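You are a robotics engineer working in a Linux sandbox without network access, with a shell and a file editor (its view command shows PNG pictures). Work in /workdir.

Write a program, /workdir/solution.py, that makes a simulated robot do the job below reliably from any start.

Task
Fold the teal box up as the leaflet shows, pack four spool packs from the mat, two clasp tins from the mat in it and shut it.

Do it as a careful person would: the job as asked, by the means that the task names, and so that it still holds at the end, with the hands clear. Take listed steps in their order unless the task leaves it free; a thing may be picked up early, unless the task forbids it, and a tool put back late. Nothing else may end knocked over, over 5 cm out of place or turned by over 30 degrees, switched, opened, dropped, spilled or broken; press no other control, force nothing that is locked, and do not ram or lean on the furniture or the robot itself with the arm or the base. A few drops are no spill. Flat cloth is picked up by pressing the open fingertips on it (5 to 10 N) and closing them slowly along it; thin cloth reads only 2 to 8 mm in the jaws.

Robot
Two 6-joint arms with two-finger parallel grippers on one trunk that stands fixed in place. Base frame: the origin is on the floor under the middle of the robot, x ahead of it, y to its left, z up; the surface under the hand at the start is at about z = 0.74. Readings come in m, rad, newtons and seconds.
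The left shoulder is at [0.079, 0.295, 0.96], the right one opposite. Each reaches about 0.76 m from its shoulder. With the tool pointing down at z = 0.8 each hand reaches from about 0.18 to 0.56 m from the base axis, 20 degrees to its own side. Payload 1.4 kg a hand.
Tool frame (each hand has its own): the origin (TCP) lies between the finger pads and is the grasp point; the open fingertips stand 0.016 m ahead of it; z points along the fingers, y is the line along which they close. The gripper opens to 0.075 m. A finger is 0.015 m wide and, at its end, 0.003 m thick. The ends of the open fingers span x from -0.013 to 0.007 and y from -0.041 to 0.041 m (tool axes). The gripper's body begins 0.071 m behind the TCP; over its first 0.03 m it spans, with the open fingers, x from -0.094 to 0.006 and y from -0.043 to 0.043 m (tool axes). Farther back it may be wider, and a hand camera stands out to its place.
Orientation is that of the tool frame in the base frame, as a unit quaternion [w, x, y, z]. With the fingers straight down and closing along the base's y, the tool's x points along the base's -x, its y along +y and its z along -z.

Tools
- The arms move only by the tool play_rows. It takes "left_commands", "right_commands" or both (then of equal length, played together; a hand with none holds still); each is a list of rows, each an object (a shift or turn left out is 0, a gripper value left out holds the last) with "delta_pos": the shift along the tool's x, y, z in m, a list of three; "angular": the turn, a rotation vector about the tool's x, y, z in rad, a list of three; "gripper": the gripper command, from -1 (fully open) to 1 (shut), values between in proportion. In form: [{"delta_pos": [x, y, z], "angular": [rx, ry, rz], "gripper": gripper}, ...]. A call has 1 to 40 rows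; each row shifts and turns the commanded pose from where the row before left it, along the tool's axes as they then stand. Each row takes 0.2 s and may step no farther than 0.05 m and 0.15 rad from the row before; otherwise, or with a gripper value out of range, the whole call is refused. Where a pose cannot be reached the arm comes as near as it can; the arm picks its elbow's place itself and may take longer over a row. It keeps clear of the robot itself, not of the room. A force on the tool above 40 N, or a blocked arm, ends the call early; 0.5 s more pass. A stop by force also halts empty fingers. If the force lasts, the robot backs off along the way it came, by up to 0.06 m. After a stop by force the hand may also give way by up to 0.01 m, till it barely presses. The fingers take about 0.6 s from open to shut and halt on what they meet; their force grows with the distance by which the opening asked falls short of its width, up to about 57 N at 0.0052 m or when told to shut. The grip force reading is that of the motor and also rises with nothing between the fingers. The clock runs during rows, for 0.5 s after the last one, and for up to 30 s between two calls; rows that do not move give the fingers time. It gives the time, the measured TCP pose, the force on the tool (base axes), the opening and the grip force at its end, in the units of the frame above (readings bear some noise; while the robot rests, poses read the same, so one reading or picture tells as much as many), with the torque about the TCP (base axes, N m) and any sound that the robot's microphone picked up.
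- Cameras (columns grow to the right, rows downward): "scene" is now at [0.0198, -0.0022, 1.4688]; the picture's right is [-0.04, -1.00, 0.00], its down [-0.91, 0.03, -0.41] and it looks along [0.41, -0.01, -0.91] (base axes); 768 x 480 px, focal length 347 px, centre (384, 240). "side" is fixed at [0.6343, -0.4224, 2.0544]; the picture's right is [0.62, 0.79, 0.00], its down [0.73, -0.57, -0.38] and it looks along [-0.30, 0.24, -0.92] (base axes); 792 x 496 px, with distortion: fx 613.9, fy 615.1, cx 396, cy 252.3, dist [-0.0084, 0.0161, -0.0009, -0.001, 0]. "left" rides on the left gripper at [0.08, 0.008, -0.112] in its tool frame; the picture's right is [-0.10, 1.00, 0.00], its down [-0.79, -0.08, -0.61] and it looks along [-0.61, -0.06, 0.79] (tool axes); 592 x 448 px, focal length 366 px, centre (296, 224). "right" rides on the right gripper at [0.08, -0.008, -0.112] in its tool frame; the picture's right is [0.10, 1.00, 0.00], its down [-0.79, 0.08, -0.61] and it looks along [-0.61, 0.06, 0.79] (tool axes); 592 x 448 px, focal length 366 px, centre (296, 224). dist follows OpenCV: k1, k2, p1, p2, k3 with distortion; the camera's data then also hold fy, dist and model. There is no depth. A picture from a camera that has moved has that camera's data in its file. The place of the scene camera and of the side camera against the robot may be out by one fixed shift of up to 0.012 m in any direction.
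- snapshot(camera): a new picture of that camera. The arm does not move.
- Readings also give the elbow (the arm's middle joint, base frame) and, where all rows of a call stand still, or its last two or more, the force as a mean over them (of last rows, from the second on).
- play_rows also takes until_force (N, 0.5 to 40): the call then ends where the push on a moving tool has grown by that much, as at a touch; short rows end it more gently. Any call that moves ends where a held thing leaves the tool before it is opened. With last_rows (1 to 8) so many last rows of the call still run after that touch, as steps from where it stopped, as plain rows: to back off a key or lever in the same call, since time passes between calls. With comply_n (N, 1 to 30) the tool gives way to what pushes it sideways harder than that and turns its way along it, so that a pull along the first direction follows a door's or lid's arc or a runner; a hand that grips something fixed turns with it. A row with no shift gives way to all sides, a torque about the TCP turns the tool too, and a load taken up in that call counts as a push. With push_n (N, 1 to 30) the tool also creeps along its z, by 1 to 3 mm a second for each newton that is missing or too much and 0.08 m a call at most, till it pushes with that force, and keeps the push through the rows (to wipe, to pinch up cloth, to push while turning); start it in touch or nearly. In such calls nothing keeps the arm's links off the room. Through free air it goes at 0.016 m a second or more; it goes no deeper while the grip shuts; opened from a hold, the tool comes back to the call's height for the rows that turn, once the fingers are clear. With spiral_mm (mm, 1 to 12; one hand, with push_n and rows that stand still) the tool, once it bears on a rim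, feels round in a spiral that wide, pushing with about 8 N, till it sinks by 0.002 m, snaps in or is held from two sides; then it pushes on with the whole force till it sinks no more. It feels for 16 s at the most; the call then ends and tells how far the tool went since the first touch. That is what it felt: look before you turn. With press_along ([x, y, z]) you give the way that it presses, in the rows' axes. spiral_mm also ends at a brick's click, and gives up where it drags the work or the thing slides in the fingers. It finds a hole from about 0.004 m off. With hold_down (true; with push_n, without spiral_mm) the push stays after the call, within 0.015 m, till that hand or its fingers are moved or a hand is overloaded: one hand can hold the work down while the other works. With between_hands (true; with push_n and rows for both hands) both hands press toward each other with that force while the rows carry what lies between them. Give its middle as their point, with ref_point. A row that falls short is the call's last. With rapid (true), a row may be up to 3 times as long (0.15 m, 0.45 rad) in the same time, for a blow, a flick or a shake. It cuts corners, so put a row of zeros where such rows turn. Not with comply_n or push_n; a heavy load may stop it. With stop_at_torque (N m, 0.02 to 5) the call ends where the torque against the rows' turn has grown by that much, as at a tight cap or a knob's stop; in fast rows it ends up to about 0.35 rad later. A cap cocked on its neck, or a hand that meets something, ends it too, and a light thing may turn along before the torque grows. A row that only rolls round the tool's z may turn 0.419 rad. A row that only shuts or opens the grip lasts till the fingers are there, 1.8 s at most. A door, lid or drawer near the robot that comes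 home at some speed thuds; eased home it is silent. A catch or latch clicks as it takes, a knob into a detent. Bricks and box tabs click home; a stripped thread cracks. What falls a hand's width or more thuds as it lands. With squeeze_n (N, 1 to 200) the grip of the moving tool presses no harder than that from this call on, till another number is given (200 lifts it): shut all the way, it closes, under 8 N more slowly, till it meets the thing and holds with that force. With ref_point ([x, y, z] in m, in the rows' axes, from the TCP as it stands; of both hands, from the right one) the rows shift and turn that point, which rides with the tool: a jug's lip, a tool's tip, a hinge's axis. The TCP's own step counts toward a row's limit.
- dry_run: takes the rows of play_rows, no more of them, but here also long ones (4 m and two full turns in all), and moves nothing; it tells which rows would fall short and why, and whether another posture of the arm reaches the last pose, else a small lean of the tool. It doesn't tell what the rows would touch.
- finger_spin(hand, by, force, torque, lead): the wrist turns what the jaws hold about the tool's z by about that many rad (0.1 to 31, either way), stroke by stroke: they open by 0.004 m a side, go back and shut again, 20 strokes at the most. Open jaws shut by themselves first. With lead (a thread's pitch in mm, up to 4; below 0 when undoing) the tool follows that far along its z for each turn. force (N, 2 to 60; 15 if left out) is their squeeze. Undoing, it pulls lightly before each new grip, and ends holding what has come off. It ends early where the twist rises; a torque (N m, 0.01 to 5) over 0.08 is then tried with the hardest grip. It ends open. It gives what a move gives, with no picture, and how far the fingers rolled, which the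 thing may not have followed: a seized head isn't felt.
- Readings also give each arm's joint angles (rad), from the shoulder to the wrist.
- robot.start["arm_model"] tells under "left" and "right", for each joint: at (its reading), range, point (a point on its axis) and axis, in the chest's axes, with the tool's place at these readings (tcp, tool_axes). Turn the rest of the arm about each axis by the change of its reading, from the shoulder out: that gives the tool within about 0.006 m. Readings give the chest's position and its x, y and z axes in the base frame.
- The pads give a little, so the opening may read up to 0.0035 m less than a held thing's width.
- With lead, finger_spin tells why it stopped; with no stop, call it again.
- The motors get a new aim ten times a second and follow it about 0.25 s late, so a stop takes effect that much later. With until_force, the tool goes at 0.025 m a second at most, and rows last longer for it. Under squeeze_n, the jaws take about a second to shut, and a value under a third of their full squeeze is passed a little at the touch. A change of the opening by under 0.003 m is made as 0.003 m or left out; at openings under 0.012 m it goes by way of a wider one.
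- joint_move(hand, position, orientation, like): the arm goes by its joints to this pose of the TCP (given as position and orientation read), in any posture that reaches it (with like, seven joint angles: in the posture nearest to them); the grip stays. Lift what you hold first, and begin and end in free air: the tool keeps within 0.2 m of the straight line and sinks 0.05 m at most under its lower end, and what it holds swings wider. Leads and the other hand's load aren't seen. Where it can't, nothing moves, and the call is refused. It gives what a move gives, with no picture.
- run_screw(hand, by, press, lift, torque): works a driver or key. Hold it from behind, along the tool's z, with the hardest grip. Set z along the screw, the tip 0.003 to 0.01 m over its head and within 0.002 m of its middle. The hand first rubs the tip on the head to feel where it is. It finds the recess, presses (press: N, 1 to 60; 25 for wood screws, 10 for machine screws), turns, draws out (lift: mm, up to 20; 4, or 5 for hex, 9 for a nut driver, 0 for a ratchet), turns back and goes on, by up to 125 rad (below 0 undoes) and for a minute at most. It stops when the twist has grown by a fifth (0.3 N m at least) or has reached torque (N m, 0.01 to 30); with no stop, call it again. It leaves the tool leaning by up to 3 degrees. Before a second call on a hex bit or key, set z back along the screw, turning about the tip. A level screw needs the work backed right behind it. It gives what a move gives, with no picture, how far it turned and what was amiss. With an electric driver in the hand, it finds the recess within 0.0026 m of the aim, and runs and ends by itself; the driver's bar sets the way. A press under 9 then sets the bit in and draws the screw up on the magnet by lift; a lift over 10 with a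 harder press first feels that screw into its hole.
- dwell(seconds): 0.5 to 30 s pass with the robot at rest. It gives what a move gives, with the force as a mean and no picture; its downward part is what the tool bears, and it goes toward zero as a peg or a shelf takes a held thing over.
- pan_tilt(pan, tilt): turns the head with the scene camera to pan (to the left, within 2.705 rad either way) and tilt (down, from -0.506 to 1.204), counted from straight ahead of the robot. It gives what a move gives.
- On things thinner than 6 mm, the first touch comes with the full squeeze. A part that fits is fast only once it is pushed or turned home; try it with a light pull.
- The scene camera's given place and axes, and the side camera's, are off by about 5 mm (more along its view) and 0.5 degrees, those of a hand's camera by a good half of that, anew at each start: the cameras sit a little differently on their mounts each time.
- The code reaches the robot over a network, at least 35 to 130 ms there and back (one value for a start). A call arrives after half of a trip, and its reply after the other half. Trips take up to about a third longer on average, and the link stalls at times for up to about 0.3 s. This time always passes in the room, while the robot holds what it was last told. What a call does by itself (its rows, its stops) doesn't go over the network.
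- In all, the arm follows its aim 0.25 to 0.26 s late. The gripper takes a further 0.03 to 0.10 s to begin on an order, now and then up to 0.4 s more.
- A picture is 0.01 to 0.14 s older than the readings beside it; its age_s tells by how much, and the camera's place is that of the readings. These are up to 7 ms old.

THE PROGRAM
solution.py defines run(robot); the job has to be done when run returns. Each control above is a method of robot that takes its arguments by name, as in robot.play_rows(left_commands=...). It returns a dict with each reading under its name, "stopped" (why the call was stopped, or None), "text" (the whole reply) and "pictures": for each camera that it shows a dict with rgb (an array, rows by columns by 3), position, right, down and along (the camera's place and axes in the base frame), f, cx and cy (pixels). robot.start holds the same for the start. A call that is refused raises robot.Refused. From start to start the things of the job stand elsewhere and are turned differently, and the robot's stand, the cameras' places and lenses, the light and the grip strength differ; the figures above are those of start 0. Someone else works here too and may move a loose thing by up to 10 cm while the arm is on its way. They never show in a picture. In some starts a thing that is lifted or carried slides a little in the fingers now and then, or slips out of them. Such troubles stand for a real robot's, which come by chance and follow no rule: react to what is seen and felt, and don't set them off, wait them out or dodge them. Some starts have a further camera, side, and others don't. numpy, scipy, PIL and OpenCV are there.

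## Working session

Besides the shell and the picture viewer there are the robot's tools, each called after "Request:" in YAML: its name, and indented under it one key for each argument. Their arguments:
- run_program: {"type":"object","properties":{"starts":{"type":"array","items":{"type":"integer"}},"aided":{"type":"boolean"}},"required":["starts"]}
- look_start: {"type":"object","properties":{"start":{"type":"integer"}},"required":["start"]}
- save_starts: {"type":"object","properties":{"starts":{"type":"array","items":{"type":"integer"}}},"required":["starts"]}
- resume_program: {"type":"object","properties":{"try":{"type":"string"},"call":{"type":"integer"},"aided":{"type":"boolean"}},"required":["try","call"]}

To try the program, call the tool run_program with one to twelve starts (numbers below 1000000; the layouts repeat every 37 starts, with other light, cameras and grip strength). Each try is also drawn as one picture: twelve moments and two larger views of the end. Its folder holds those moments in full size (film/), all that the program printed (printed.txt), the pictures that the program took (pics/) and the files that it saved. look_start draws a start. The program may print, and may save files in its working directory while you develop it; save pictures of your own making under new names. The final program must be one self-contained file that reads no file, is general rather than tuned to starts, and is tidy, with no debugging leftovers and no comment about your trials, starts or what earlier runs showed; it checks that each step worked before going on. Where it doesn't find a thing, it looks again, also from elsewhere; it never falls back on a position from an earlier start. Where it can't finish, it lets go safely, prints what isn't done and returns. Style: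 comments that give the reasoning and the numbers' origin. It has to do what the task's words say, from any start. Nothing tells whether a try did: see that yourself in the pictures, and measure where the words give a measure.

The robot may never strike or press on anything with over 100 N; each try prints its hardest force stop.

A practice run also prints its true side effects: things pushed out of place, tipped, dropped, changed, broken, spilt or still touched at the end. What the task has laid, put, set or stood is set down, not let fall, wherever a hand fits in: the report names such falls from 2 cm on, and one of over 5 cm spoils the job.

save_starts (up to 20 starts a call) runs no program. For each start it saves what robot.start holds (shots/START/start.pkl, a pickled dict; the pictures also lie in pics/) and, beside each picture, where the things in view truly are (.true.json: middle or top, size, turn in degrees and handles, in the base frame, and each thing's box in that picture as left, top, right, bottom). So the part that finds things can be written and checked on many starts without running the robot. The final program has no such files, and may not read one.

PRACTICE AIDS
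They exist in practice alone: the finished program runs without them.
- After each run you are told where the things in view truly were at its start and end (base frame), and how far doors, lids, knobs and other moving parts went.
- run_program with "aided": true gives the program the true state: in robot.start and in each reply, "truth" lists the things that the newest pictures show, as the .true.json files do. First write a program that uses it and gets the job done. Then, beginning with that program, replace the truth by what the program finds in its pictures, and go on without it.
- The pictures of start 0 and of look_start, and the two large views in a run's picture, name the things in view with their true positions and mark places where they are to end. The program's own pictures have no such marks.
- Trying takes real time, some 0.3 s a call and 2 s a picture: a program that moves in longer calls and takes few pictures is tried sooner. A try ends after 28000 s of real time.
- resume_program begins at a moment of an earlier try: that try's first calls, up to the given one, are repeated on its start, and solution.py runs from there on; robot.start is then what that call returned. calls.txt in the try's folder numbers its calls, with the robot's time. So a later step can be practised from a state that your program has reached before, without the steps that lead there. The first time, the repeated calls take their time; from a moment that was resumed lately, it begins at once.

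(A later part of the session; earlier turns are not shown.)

```bash
cd /workdir; cat src/p2* src/p5* src/p6*
```

```text
# ------------------------------------------------------------------------ box

# The box's own frame: origin under the middle of its base, x toward the far side wall,
# y toward the front wall. The blank's measures were taken from close hand pictures.
BOARD = 0.003
SIDE_HINGE, FRONT_HINGE, EAR_HINGE, WING_HINGE = 0.0965, 0.0865, 0.083, 0.092
TOP_HINGE, INNER_HINGE, INNER_END = 0.1396, 0.1463, 0.1973
LID_HINGE, FLAP_HINGE = -0.14, -0.303
WALL, WING, FLAP, LID = 0.053, 0.0447, 0.0443, LID_HINGE - FLAP_HINGE
ENDS = {'near': -1, 'far': 1}

# outline: flat corners (x, y); cut: for each edge from that corner on, whether it is a cut edge
Panel = namedtuple('Panel', 'parent hinge outward outline cut')


def make_panels():
    def panel(parent, hinge, outward, corners, mirror=(1, 1)):
        corners = np.array(corners, float)
        return Panel(parent, np.r_[np.multiply(hinge, mirror), BOARD / 2], np.r_[np.multiply(outward, mirror), 0],
                     corners[:, :2] * mirror, corners[:, 2] > 0)

    def strip(parent, y0, y1, half0, half1, cut_end=0, cut_sides=1):
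        return panel(parent, (0, y0), (0, np.sign(y1 - y0)),
                     [(half0, y0, cut_sides), (half1, y1, cut_end), (-half1, y1, cut_sides), (-half0, y0, 0)])

    panels = {'base': strip(None, -FRONT_HINGE, FRONT_HINGE, SIDE_HINGE, SIDE_HINGE, cut_sides=0),
              'front wall': strip('base', FRONT_HINGE, TOP_HINGE, 0.098, 0.098),
              'wall top': strip('front wall', TOP_HINGE, INNER_HINGE, 0.0935, 0.0935),
              'inner wall': strip('wall top', INNER_HINGE, INNER_END, 0.0935, 0.0906, cut_end=1),
              'back wall': strip('base', -FRONT_HINGE, LID_HINGE, SIDE_HINGE, SIDE_HINGE),
              'lid': strip('back wall', LID_HINGE, FLAP_HINGE, 0.093, 0.093, cut_sides=0),
              'flap': strip('lid', FLAP_HINGE, FLAP_HINGE - FLAP, 0.0876, 0.0757, cut_end=1)}
    for end, s in ENDS.items():
        panels[end + ' wall'] = panel('base', (SIDE_HINGE, 0), (1, 0), [
            (SIDE_HINGE, -0.0835, 0), (0.1495, -0.0835, 1), (0.1495, 0.0835, 0), (SIDE_HINGE, 0.0835, 0)], (s, 1))
        for which, t in (('front', 1), ('back', -1)):
            panels[f'{end} {which} ear'] = panel(end + ' wall', (0.12, EAR_HINGE), (0, 1), [
                (0.0995, EAR_HINGE, 1), (0.0995, 0.1424, 1), (0.1375, 0.1424, 1), (0.1475, 0.124, 1),
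                (0.1475, EAR_HINGE, 0)], (s, t))
        panels[end + ' wing'] = panel('lid', (WING_HINGE, -0.236), (1, 0), [
            (WING_HINGE, -0.146, 1), (0.101, -0.1474, 1), (0.110, -0.153, 1), (0.1194, -0.164, 1),
            (0.1367, -0.1946, 1), (0.1367, -0.2778, 1), (WING_HINGE, -0.2954, 0)], (s, 1))
        panels[end + ' tab'] = panel('inner wall', (0.053, INNER_END), (0, 1), [
            (0.0355, INNER_END, 1), (0.038, 0.2002, 1), (0.069, 0.2002, 1), (0.071, INNER_END, 0)], (s, 1))
    return panels


PANELS = make_panels()
HINGED = [name for name in PANELS if name != 'base' and 'tab' not in name]
# A state of the box is a dict: 'x', 'y', 'yaw', and the angle of each hinged panel.


def frame_of(state):
    return Frame(state['x'], state['y'], state['yaw'])


def folded(state):
    """For each panel, (R, t) that take its flat points to where they are in the box's frame."""
    moves = {None: (np.eye(3), np.zeros(3))}
    for name, panel in PANELS.items():
        R0, t0 = moves[panel.parent]
        R = turn(cross(panel.outward, UP), state.get(name, 0))
        moves[name] = (R0 @ R, t0 + R0 @ (panel.hinge - R @ panel.hinge))
    return moves


def surface_grid(outline, step=0.014):
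    """Points along a flat outline and within it."""
    rim = [np.linspace(a, b, int(np.linalg.norm(b - a) / step) + 1, endpoint=False)
           for a, b in zip(outline, np.roll(outline, -1, axis=0))]
    grid = product(*(np.arange(lo + step, hi, step) for lo, hi in zip(outline.min(axis=0), outline.max(axis=0))))
    contour = outline.astype(np.float32)
    points = np.vstack(rim + [p for p in grid if cv2.pointPolygonTest(contour, p, False) > 0])
    return np.c_[points, np.full(len(points), BOARD / 2)]


FLAT_POINTS = {name: surface_grid(panel.outline) for name, panel in PANELS.items()}


def box_points(state):
    """Points all over the card, in the box's frame."""
    moves = folded(state)
    return np.vstack([points @ moves[name][0].T + moves[name][1] for name, points in FLAT_POINTS.items()])


def box_faces(state):
    """For each panel in the base frame: its corners at mid-board, its normal and its cut edges."""
    frame, moves, faces = frame_of(state), folded(state), []
    for name, panel in PANELS.items():
        R, t = moves[name]
        faces.append((frame.place(panel.outline @ R[:, :2].T + R[:, 2] * BOARD / 2 + t), frame.R @ R[:, 2], panel.cut))
    return faces



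# ---------------------------------------------------------------------- bench

ORDER = [(PACK, 4), (TIN, 2)]
HEAD_PANS, HEAD_TILT = (-0.15, 0.25, -0.55), 1.08  # the first one shows the table between both shoulders
# What to expect of an arm's errors (task: 2 to 6 degrees, some mm); the shoulder always hangs a little.
USUAL_ERRORS = np.r_[0, -0.02, np.zeros(13)]
ERROR_SPREAD = np.repeat([0.06, 0.02, 0.01, 0.004], [6, 3, 3, 3])
REPEAT_SPREAD = np.repeat([0.003, 0.0009], 3)  # play and friction leave this much (rad, m) of a pose to chance


def hand_in_space(aim):
    balls = hand_balls(aim.gap)
    return aim.p + balls[:, :3] @ aim.R.T, balls[:, 3]


class Bench:
    """The table and what is on it, as the pictures have shown it, and the arms' ways over it."""

    def __init__(self, robot):
        self.robot, self.rig = robot, Rig(robot)
        self.arms = self.rig.arms
        self.eye = np.zeros(3), np.eye(3)  # the head camera's shift and turn from where it is said to be
        self.box, self.items, self.packed = None, [], []
        self.misses = []  # the steps that did not work, and how they were tried
        self.edge = self.leaflet = self.mat = self.pan = None

    # Pictures

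    def picture(self, camera):
        return self.robot.snapshot(camera=camera)['pictures'][camera]

    def turn_head(self, pan):
        self.rig.take(self.robot.pan_tilt(pan=pan, tilt=HEAD_TILT))

    def head_view(self):
        view = View(self.picture('scene'))
        view.place, view.axes = view.place + self.eye[0], view.axes @ self.eye[1]
        for side, arm in self.arms.items():
            view.hide_balls(*arm_balls(side, arm.true_angles(arm.q)))
            view.hide_balls(*hand_in_space(arm.pose()))
            view.hide_balls(np.linspace(*forward(side, arm.q)[2][1:3], 7), np.full(7, 0.045))
        return self.hide_others(view)

    def hand_view(self, arm, picture, q, shrink=1):
        view = View(picture, *arm.lens_at(q), shrink)
        p, R = arm.tips_at(q)[:2]
        outline = np.array([(-0.006, 0.006), (0.012, 0.006), (0.045, -0.075), (-0.006, -0.075)])
        for s in (-1, 1):
            view.hide_polygon(p + np.c_[np.full(4, 0.012), s * (outline[:, 0] + arm.opening / 2), outline[:, 1]] @ R.T)
        view.known[int(0.72 * len(view.known)):] = 0  # the gripper's rail
        return self.hide_others(view)

    def hide_others(self, view):
        """The leaflet's drawings are teal too, and packed items cover the card."""
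        if self.leaflet is not None:
            foot, right, left = self.leaflet
            view.hide_polygon(np.array([(foot + 0.12 * up, y, TABLE + up) for y, up in (
                (right, 0.012), (left, 0.012), (left, 0.4), (right, 0.4))]))
        for item in self.packed:
            view.hide_balls(frame_of(self.box).place([(item.x, item.y, 0.018)]), [0.03])
        return view

    # The first look

    def survey(self):
        self.rig.swing({side: [PARKED[side]] for side in SIDES})
        for self.pan in HEAD_PANS:
            self.turn_head(self.pan)
            view = self.head_view()
            self.box = search_box(view, dict.fromkeys(HINGED, 0), range(-180, 180, 30))
            if self.box and view.overlap(self.box)[0] > 0.8:
                break
        else:
            raise GiveUp('the flat blank is not to be seen')
        place, axes = view.place, view.axes
        view.crop_to(frame_of(self.box).place(box_points(self.box)), 8)
        fit_camera(view, self.box, (2, 2, 1, 1, 1), (0.009, 0.007))
        self.eye = view.place - place, axes.T @ view.axes
        self.find_furniture(view)
        self.find_items(view)
        self.find_mat(view)

    def find_furniture(self, view):
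        x, y = self.box['x'], self.box['y']
        # The table's edge runs along y: it is the first step in colour that most columns share.
        xs = np.arange(x - 0.05, 0.17, -0.002)
        top = cv2.GaussianBlur(view.from_above(view.rgb, xs, y + np.arange(-0.38, 0.38, 0.002)).astype(float), (0, 0), 1)
        steps = np.median(abs(top[4:] - top[:-4]).sum(axis=2), axis=1)
        self.edge = xs[3:][np.argmax(np.r_[steps, 99] > 40)]
        # The leaflet's foot is 0.033 nearer than its lowest drawings seem to lie on the table.
        count, labels, stats, _ = cv2.connectedComponentsWithStats((view.teal > 0.5).astype(np.uint8))
        areas = stats[1:, cv2.CC_STAT_AREA]
        drawings = [view.on_level(np.argwhere(labels == k + 1)[:, ::-1])
                    for k in range(count - 1) if 40 < areas[k] < areas.max() / 4]
        lowest = sorted((d for d in drawings if d[:, 0].min() > x + 0.15), key=lambda d: d[:, 0].min())[:3]
        if lowest:
            points = np.vstack(lowest)
            self.leaflet = points[:, 0].min() - 0.033, points[:, 1].min() - 0.06, points[:, 1].max() + 0.09

    def find_mat(self, view):
        """It lies under the items, whose rows run along it."""
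        if len(self.items) > 3:
            places = np.array([item[1:3] for item in self.items])
            along = np.linalg.svd(places - places.mean(axis=0))[2][0]
            mat = Item(DARK_MAT, *places.mean(axis=0), bearing(along) + 90, 0)
            self.mat = pinpoint(view, pinpoint(view, mat, 0.04)[0], 0.012)[0]

    def find_items(self, view):
        """The items that are not yet in the box."""
        far = self.leaflet[0] + 0.06 if self.leaflet else 0.8
        xs, ys = np.arange(self.edge, far, 0.004), np.arange(self.box['y'] - 0.1, 0.45, 0.004)
        self.items, taken = [], list(map(self.on_table, self.packed))
        for kind, count in ORDER:
            count -= sum(item.kind is kind for item in self.packed)
            self.items += find(view, kind, count, xs, ys, self.foot_at, taken + self.items) if count else []

    def on_table(self, item):
        """An item of the box's frame in the base frame."""
        x, y, _ = frame_of(self.box).place((item.x, item.y, 0))
        return item._replace(x=x, y=y, yaw=item.yaw + self.box['yaw'])

    def in_box(self, item):
        x, y, _ = frame_of(self.box).local((item.x, item.y, TABLE))
        return item._replace(x=x, y=y, yaw=item.yaw - self.box['yaw'])

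    # Room

    def from_mat(self, points):
        if self.mat is None:
            return np.ones(points.shape[:-1])
        return (abs(Frame(*self.mat[1:4]).local(points)[..., :2]) - MAT_HALF).max(axis=-1)

    def from_base(self, points):
        return (abs(frame_of(self.box).local(points)[..., :2]) - (SIDE_HINGE, FRONT_HINGE)).max(axis=-1)

    def foot_at(self, x, y):
        point = np.array([x, y, TABLE])
        return MAT if self.from_mat(point) < 0 else BOARD if self.from_base(point) < 0 else 0

    def footing(self, points):
        """How far points are from leaving the bare table."""
        return np.minimum(points[..., 0] - self.edge, self.from_mat(points))

    def room(self, points, but=None):
        """Distance from the robot's body (as dry_run shows it), the leaflet and the loose items."""
        x, y, z = np.moveaxis(points, -1, 0)
        room = np.minimum(np.maximum(x - 0.16, abs(z - 0.822) - 0.023), np.maximum(x - 0.09, z - 0.85))
        if self.leaflet:
            foot, right, left = self.leaflet
            room = np.minimum(room, np.maximum(foot + 0.12 * (z - TABLE) - x, np.maximum(right - y, y - left)))
        for item in self.items:
            if item is not but:
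                room = np.minimum(room, from_item(item, points))
        return room

    # Moving through free air

    def travel(self, side, q, gap=None, states=(), wanted=0.02):
        """Swing an arm to a posture, by way of higher ones if the straight way is not clear."""
        arm, other = self.arms[side], self.arms[SIDES[side == 'left']]
        card = cKDTree(np.vstack([frame_of(state).place(box_points(state)) for state in (self.box, *states)]))
        others = [arm_balls(other.side, posture) for posture in (other.q_sent, other.true_angles(other.q))]
        span = max(arm.gap, gap or 0)

        def clearance(posture):
            centres, radii = hand_in_space(arm.tips_at(posture)._replace(gap=span))
            room = np.minimum(self.room(centres), np.minimum(card.query(centres)[0], centres[:, 2] - TABLE))
            return min((room - radii).min(), *(apart(arm_balls(side, posture), balls) for balls in others))

        def vias(posture):
            p, R = arm.tips_at(posture)[:2]
            inward = (SHOULDER[side] - p) * (1, 1, 0)
            higher = [arm.rough(p + UP * up + inward * back, R) for up, back in ((0.05, 0), (0.1, 0.1), (0.17, 0.2))]
            tucked = np.r_[posture[0], -0.25, 0.05, 1.4, 0, posture[5]]
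            return [[]] + [[via] for via in higher if joint_slack(via) > 0] + [[tucked]]

        def length(route):
            return np.linalg.norm(np.diff([arm.q_wanted] + route, axis=0) * (3, 3, 3, 1, 1, 0.5), axis=1).sum()

        def least(route):
            return min(clearance(between) for a, b in zip([arm.q_wanted] + route, route)
                       for between in np.linspace(a, b, int(abs(b - a).max() / 0.07) + 3)[1:])

        wanted = min(wanted, clearance(arm.q_wanted) - 0.002, clearance(q) - 0.002)
        tried = []
        for route in sorted((a + b + [q] for a, b in product(vias(arm.q_wanted), vias(q))), key=length):
            tried.append((least(route), route))
            if tried[-1][0] >= wanted:
                break
        self.rig.swing({side: max(tried, key=lambda pair: pair[0])[1]}, gap)

    def park(self, states=()):
        """The hand that is nearer to its own side goes first."""
        for side in sorted(SIDES, key=lambda side: abs(self.arms[side].q[0] - PARKED[side][0])):
            if abs(self.arms[side].q_wanted - PARKED[side]).max() > 0.01:
                self.travel(side, PARKED[side], states=states, wanted=0.03)
                self.rig.sync(side)

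    def back_off(self):
        """After a stroke went wrong: let go, and draw the fingers out the way they point."""
        for side, arm in self.arms.items():
            p, R = arm.pose()[:2]
            if p[2] < TABLE + 0.2:
                arm.settle()
                arm.gap = arm.opening
                for aim in (Aim(p, R, min(WIDE, arm.opening + 0.03)), Aim(p - R[:, 2] * 0.04 + UP * 0.01, R),
< truncated lines 303-361 >
...< count:
            chosen.append(q[cdist(q * weights, np.array(chosen) * weights).min(axis=1).argmax()])
        for k in range(1, count):  # on to the nearest each time
            chosen[k:] = sorted(chosen[k:], key=lambda posture: abs(posture - chosen[k - 1]).max())
        return chosen

    def calibrate(self, arm):
        """Fit the arm's errors to where its camera is found to be, over the flat blank."""
        def sight(q, picture, cells):
            view = self.hand_view(arm, picture, q, shrink=2)
            view.crop_to(frame_of(self.box).place(box_points(self.box)), 40)
            spread = np.linalg.inv(fit_camera(view, self.box, cells)) + np.diag(REPEAT_SPREAD ** 2)
            return q, view.place, view.axes, np.linalg.cholesky(np.linalg.inv(spread)).T

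        def misses(errors):
            return np.array([weight @ np.r_[rotvec(lens[1].T @ axes), place - lens[0]]
                             for q, place, axes, weight in sightings for lens in [arm.lens_at(q, errors)]])

        def residuals(errors):
            miss = misses(errors)
            damping = (1 + np.square(miss).sum(axis=1, keepdims=True) / 20) ** 0.35  # a bad fit counts less
            return np.r_[(miss / damping).ravel(), (errors - USUAL_ERRORS) / ERROR_SPREAD]

        def update():
            arm.errors = least_squares(residuals, arm.errors, x_scale=ERROR_SPREAD, max_nfev=15).x

        shots, sightings = [], []
        for q in self.sighting_postures(arm, 16):
            self.travel(arm.side, q, gap=0, wanted=0.045)
            shots.append((arm.links(), self.picture(arm.side)))
            sightings.append(sight(*shots[-1], (8, 8, 8, 8, 4, 4, 2)))
            update()
        sightings = [sight(*shot, (4, 2, 2, 1, 1)) for shot in shots]
        update()
        self.park()
        return np.median(np.linalg.norm(misses(arm.errors), axis=1)) < 8


# ------------------------------------------------------------------- planning

# A step is a stroke for one or two hands, written in the box's frame. ways lists for each hand how
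# it may stand to the work, casts which arms may take the parts, leaves the state it is to leave.
Step = namedtuple('Step', 'name stroke ways casts leaves')
# cost: how much less a way is liked; flip: which way along a hinge the camera points.
Way = namedtuple('Way', 'cost flip lean spot', defaults=(1, 0, None))
Choice = namedtuple('Choice', 'score margin pose cast ways')
EITHER_HAND, EITHER_WAY_ROUND = [('right',), ('left',)], [('right', 'left'), ('left', 'right')]
# The hand's outermost balls: fingertips, the corners of its body, camera and wrist.
HULL = np.array([(0, 0, -0.004, 0.004), (-0.045, 0, -0.046, 0.008), (0.08, 0, -0.13, 0.024), (-0.044, 0, -0.18, 0.045)]
                + [(x, y, -0.1, 0.018) for x in (-0.078, -0.01) for y in (-0.04, 0.04)])


class Understudy:
    """Stands in for a hand while a stroke is planned: it notes each aim and always gets there."""

    def __init__(self, way, cast, script):
        self.way, self.cast, self.script, self.aim = way, cast, script, None

    def come(self, aim):
        self.go([aim])

    def go(self, aims, partner=None, **_):
        if partner:
            self.cast[self is self.cast[0]].go([partner])
        for aim in aims:
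            self.aim = aim._replace(gap=self.aim.gap) if aim.gap is None else aim
            self.script.append([hand.aim for hand in self.cast])

    def pose(self):
        return self.aim

    def relax(self):
        pass

    def clicks(self):
        return 2


class Hand:
    """A hand at work on the box; its aims and poses are in the box's frame."""

    def __init__(self, bench, side, way, cast, wary):
        self.bench, self.arm, self.way, self.cast, self.wary = bench, bench.arms[side], way, cast, wary
        self.frame, self.aim, self.worked = frame_of(bench.box), None, False

    def come(self, aim):
        self.bench.travel(self.arm.side, self.arm.solve(self.frame.outward(aim)), aim.gap)
        self.bench.rig.sync(self.arm.side)
        first, self.aim = not any(hand.aim for hand in self.cast), aim
        if first and self.wary and self.bench.box_shift() > 0.012:
            raise Setback('the box seems to have been moved')

    def go(self, aims, partner=None, **options):
        """partner: an aim for the other hand, reached at the same time."""
        self.worked = True
        moves = {self: aims, self.cast[self is self.cast[0]]: [partner]} if partner else {self: aims}
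        self.bench.rig.go({hand.arm.side: [self.frame.outward(aim) for aim in own] for hand, own in moves.items()},
                          **options)
        for hand, own in moves.items():
            hand.aim = own[-1]

    def pose(self):
        return self.frame.inward(self.arm.pose())

    def relax(self):
        """End a squeeze: the next opening counts from where the jaws are."""
        self.arm.gap = self.arm.opening

    def clicks(self):
        return self.bench.rig.heard.count('click')


def rehearse(step, ways):
    """The stroke as a list of moments, each with the aim of every hand (None while it is parked)."""
    cast, script = [], []
    cast += [Understudy(way, cast, script) for way in ways]
    step.stroke(*cast)
    return script


def key_moments(script):
    def differ(a, b):
        if a is None or b is None:
            return a is not b
        return np.linalg.norm(a.p - b.p) > 0.012 or abs(a.R - b.R).max() > 0.1 or abs(a.push - b.push).max() > 4

    keys = [0]
    for k, moment in enumerate(script):
        if any(map(differ, moment, script[keys[-1]])):
            keys.append(k)
    return keys


def placed(points, poses):
    """Points of the box's frame in the base frame, for an array of box poses (x, y, yaw)."""
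    turns = Rotation.from_rotvec(np.radians(poses[:, 2:]) * UP).as_matrix()
    return np.c_[poses[:, :2], np.full(len(poses), TABLE)][:, None] + points @ turns.transpose(0, 2, 1), turns


# A margin of 1 is ample: 0.12 rad to the joints' limits, 0.015 m of room, 0.02 m to the table's edge.

def rate_hand(bench, arm, aims, poses):
    """For each pose of the box: the hand's margin, and a cost if its springs are too soft for a push."""
    aims = list({id(aim): aim for aim in aims if aim}.values())
    p, turns = placed(np.array([aim.p for aim in aims]), poses)
    q = arm.rough(p, turns[:, None] @ np.array([aim.R for aim in aims]))
    margins, costs = joint_slack(q).min(axis=1) / 0.12, np.zeros(len(poses))
    within = margins > 0
    if within.any():
        balls = placed(np.vstack([aim.p + HULL[:, :3] @ aim.R.T for aim in aims]), poses[within])[0]
        room = (bench.room(balls) - np.tile(HULL[:, 3], len(aims))).min(axis=1)
        margins[within] = np.minimum(margins[within], room / 0.015)
        # Fingertips that touch down or press need the table under them.
        feet = [tip for aim in aims for s in (-0.5, 0.5) for tip in [aim.p + aim.R[:, 1] * aim.gap * s]
                if tip[2] < 0.005 or aim.push[2] < -2.5]
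        if feet:
            footing = bench.footing(placed(np.array(feet), poses[within])[0]).min(axis=1)
            margins[within] = np.minimum(margins[within], footing / 0.02)
    within, hard = margins > 0, [k for k, aim in enumerate(aims) if np.linalg.norm(aim.push[:3]) > 8]
    if within.any() and hard:
        pushes = np.array([aims[k].push for k in hard]).reshape(-1, 3) @ turns[within].transpose(0, 2, 1)
        share = strain(arm.side, q[within][:, hard] + arm.errors[:6], pushes.reshape(-1, len(hard), 6))[1].max(axis=1)
        costs[within] = np.clip(1.5 * (share - 0.9), 0, 0.8)
    return margins, costs


def box_margins(bench, poses):
    """The box has to lie on the table, clear of the mat, the items and the leaflet."""
    points = box_points(bench.box)
    corners = cv2.convexHull(points[:, :2].astype(np.float32))[:, 0]
    rim = surface_grid(corners, 0.03)
    rim = placed(rim[[cv2.pointPolygonTest(corners, p[:2].tolist(), True) < 0.002 for p in rim]], poses)[0]
    weight = placed(points.mean(axis=0)[None], poses)[0][:, 0]
    return np.minimum(np.minimum(bench.room(rim), bench.from_mat(rim)).min(axis=1) / 0.015,
                      (weight[:, 0] - bench.edge - 0.035) / 0.02)


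def arms_margin(one, other):
    """Of two arms' balls at the same moments; the robot keeps their commanded poses apart."""
    return min([apart(a, b) for own, others in zip(one, other) if own and others for a, b in zip(own, others)],
               default=1) / 0.02


def worth(margin):
    return np.minimum(margin, 1) + 0.15 * np.clip(margin - 1, 0, 1)


def pose_of(state):
    return np.array([state['x'], state['y'], state['yaw']])


def remoteness(poses, pose):
    """A degree of turn counts like 0.003 m."""
    return np.linalg.norm((poses - pose) * (1, 1, 0.003), axis=-1)


class Prospects:
    """How well a step can be done with the box at each of some poses; limits: the box's own margins."""

    def __init__(self, bench, step, poses, limits=9):
        self.bench, self.step, self.poses = bench, step, poses
        usual = [ways[0] for ways in step.ways]
        keys = key_moments(rehearse(step, usual))
        self.parts = [[[script[k][role] for k in keys] for way in ways
                       for script in [rehearse(step, usual[:role] + [way] + usual[role + 1:])]]
                      for role, ways in enumerate(step.ways)]
        # ratings[cast][role][way] holds margins and costs; bounds leave out that the arms may be in each other's way.
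        self.ratings, self.bounds = [[] for _ in step.casts], np.full((len(step.casts), len(poses)), np.inf)
        for cast, ratings, bound in zip(step.casts, self.ratings, self.bounds):
            for side, ways, part in zip(cast, step.ways, self.parts):
                rating, useful = np.zeros((len(ways), 2, len(poses))), bound > -1
                for way, aims, own in zip(ways, part, rating) if useful.any() else ():
                    own[:, useful] = rate_hand(bench, bench.arms[side], aims, poses[useful])
                    own[0] = np.minimum(own[0], limits)
                    own[1] += way.cost + self.grudge(side, way) * (not ratings)
                ratings.append(rating)
                merits = np.where(rating[:, 0] > 0, worth(rating[:, 0]) - rating[:, 1], -np.inf)
                bound[:] = np.minimum(bound, merits.max(axis=0))

    def grudge(self, side, way):
        """Where the step has failed, it is better done another way, and in the end somewhere else."""
        return sum((remoteness(self.poses, miss.pose) < 0.05) * (0.3 if (miss.cast[0], miss.ways[0].flip) == (side, way.flip) else 0.1)
                   for name, miss in self.bench.misses if name == self.step.name)

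    def bodies(self, side, aims, pose):
        """The arm's balls at each moment, as commanded and as it truly stands."""
        arm, frame, found = self.bench.arms[side], Frame(*pose), {None: None}
        for aim in aims:
            if aim and id(aim) not in found:
                p, R, _, push = frame.outward(aim)
                q = arm.rough(p, R)
                found[id(aim)] = arm_balls(side, q + strain(side, q, push)[0]), arm_balls(side, q + arm.errors[:6])
        return [found[aim and id(aim)] for aim in aims]

    def best(self, costs=0):
        """The best pose with cast and ways; costs go with the poses."""
        step, bounds = self.step, self.bounds - costs
        best = Choice(-np.inf, -9, None, None, None)
        for flat in np.argsort(-bounds.ravel())[:60]:
            c, n = divmod(flat, len(self.poses))
            if bounds[c, n] <= best.score + 0.02:
                break
            cast, pose = step.casts[c], self.poses[n]
            ranked = [sorted(((margin, cost, w) for w, (margin, cost) in enumerate(rating[..., n]) if margin > 0),
                             key=lambda pick: pick[1] - worth(pick[0]))[:count]
                      for rating, count in zip(self.ratings[c], (3, 24))]
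            bodies = [{w: self.bodies(side, part[w], pose) for *_, w in own}
                      for side, part, own in zip(cast, self.parts, ranked) if len(cast) > 1]
            for margins, own_costs, chosen in (zip(*picks) for picks in product(*ranked)):
                margin, cost = min(margins), sum(own_costs) + self.bounds[c, n] - bounds[c, n]
                if bodies and worth(margin) - cost > best.score:
                    margin = min(margin, arms_margin(*(own[w] for own, w in zip(bodies, chosen))))
                if margin > 0 and worth(margin) - cost > best.score:
                    best = Choice(worth(margin) - cost, margin, pose, cast, [own[w] for own, w in zip(step.ways, chosen)])
        return best


def destinations(bench):
    """Poses that the box may be slid to, their margins, and whether one slide takes it there."""
    here = pose_of(bench.box)
    mover = slide(bench.box, here)
    yaws = np.arange(-64, 65, 8) if mover.name == 'carry' else here[2:]
    poses = np.vstack([here, *product(np.arange(bench.edge + 0.05, 0.6, 0.015), np.arange(-0.44, 0.03, 0.025), yaws)])
    room = box_margins(bench, poses)
    kept = np.r_[True, room[1:] > 0.3]
    poses, room = poses[kept], room[kept]
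    # The way there has to be clear, and one grip has to reach both its ends.
    passing = np.min([box_margins(bench, here + (poses - here) * k) for k in (0.3, 0.6)], axis=0)
    grips = np.array([rate_hand(bench, bench.arms[side], [aim for aim, in rehearse(mover, [way])], poses)[0]
                      for side in SIDES for way in mover.ways[0]])
    direct = (np.minimum(grips, grips[:, :1]).max(axis=0) > 0.25) & (passing > min(room[0], 0.2) - 0.1)
    return poses[1:], room[1:], direct[1:]


def plan(bench, steps, may_move):
    """Gives the step to do now and how: one of these, or one that slides the box to a better place for one."""
    here = pose_of(bench.box)
    staying = sorted(((step, Prospects(bench, step, here[None]).best()) for step in steps), key=lambda pair: -pair[1].score)
    best = staying[0][1]
    if best.score > 0.55 or not may_move:
        return staying[0]
    poses, room, direct = destinations(bench)
    for step, _ in staying if direct.any() else ():
        prospects = Prospects(bench, step, poses, room + 0.3)
        costs = 0.25 + 0.6 * remoteness(poses, here) + 0.3 * ~direct + abs(poses[:, 2]) / 800
        # A place that serves other steps as well saves a slide.
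        good = np.argsort(costs - prospects.bounds.max(axis=0))[:200]
        for other in steps:
            if other is not step:
                costs[good] -= 0.1 * np.clip(Prospects(bench, other, poses[good]).bounds.max(axis=0) / 0.7, 0, 1)
        best = max(best, prospects.best(costs), key=lambda choice: choice.score)
        if best.score > 0.45:
            break
    if best is staying[0][1]:
        return staying[0]
    mover = slide(bench.box, poses[direct][remoteness(poses[direct], best.pose).argmin()])
    return mover, Prospects(bench, mover, here[None]).best()
```

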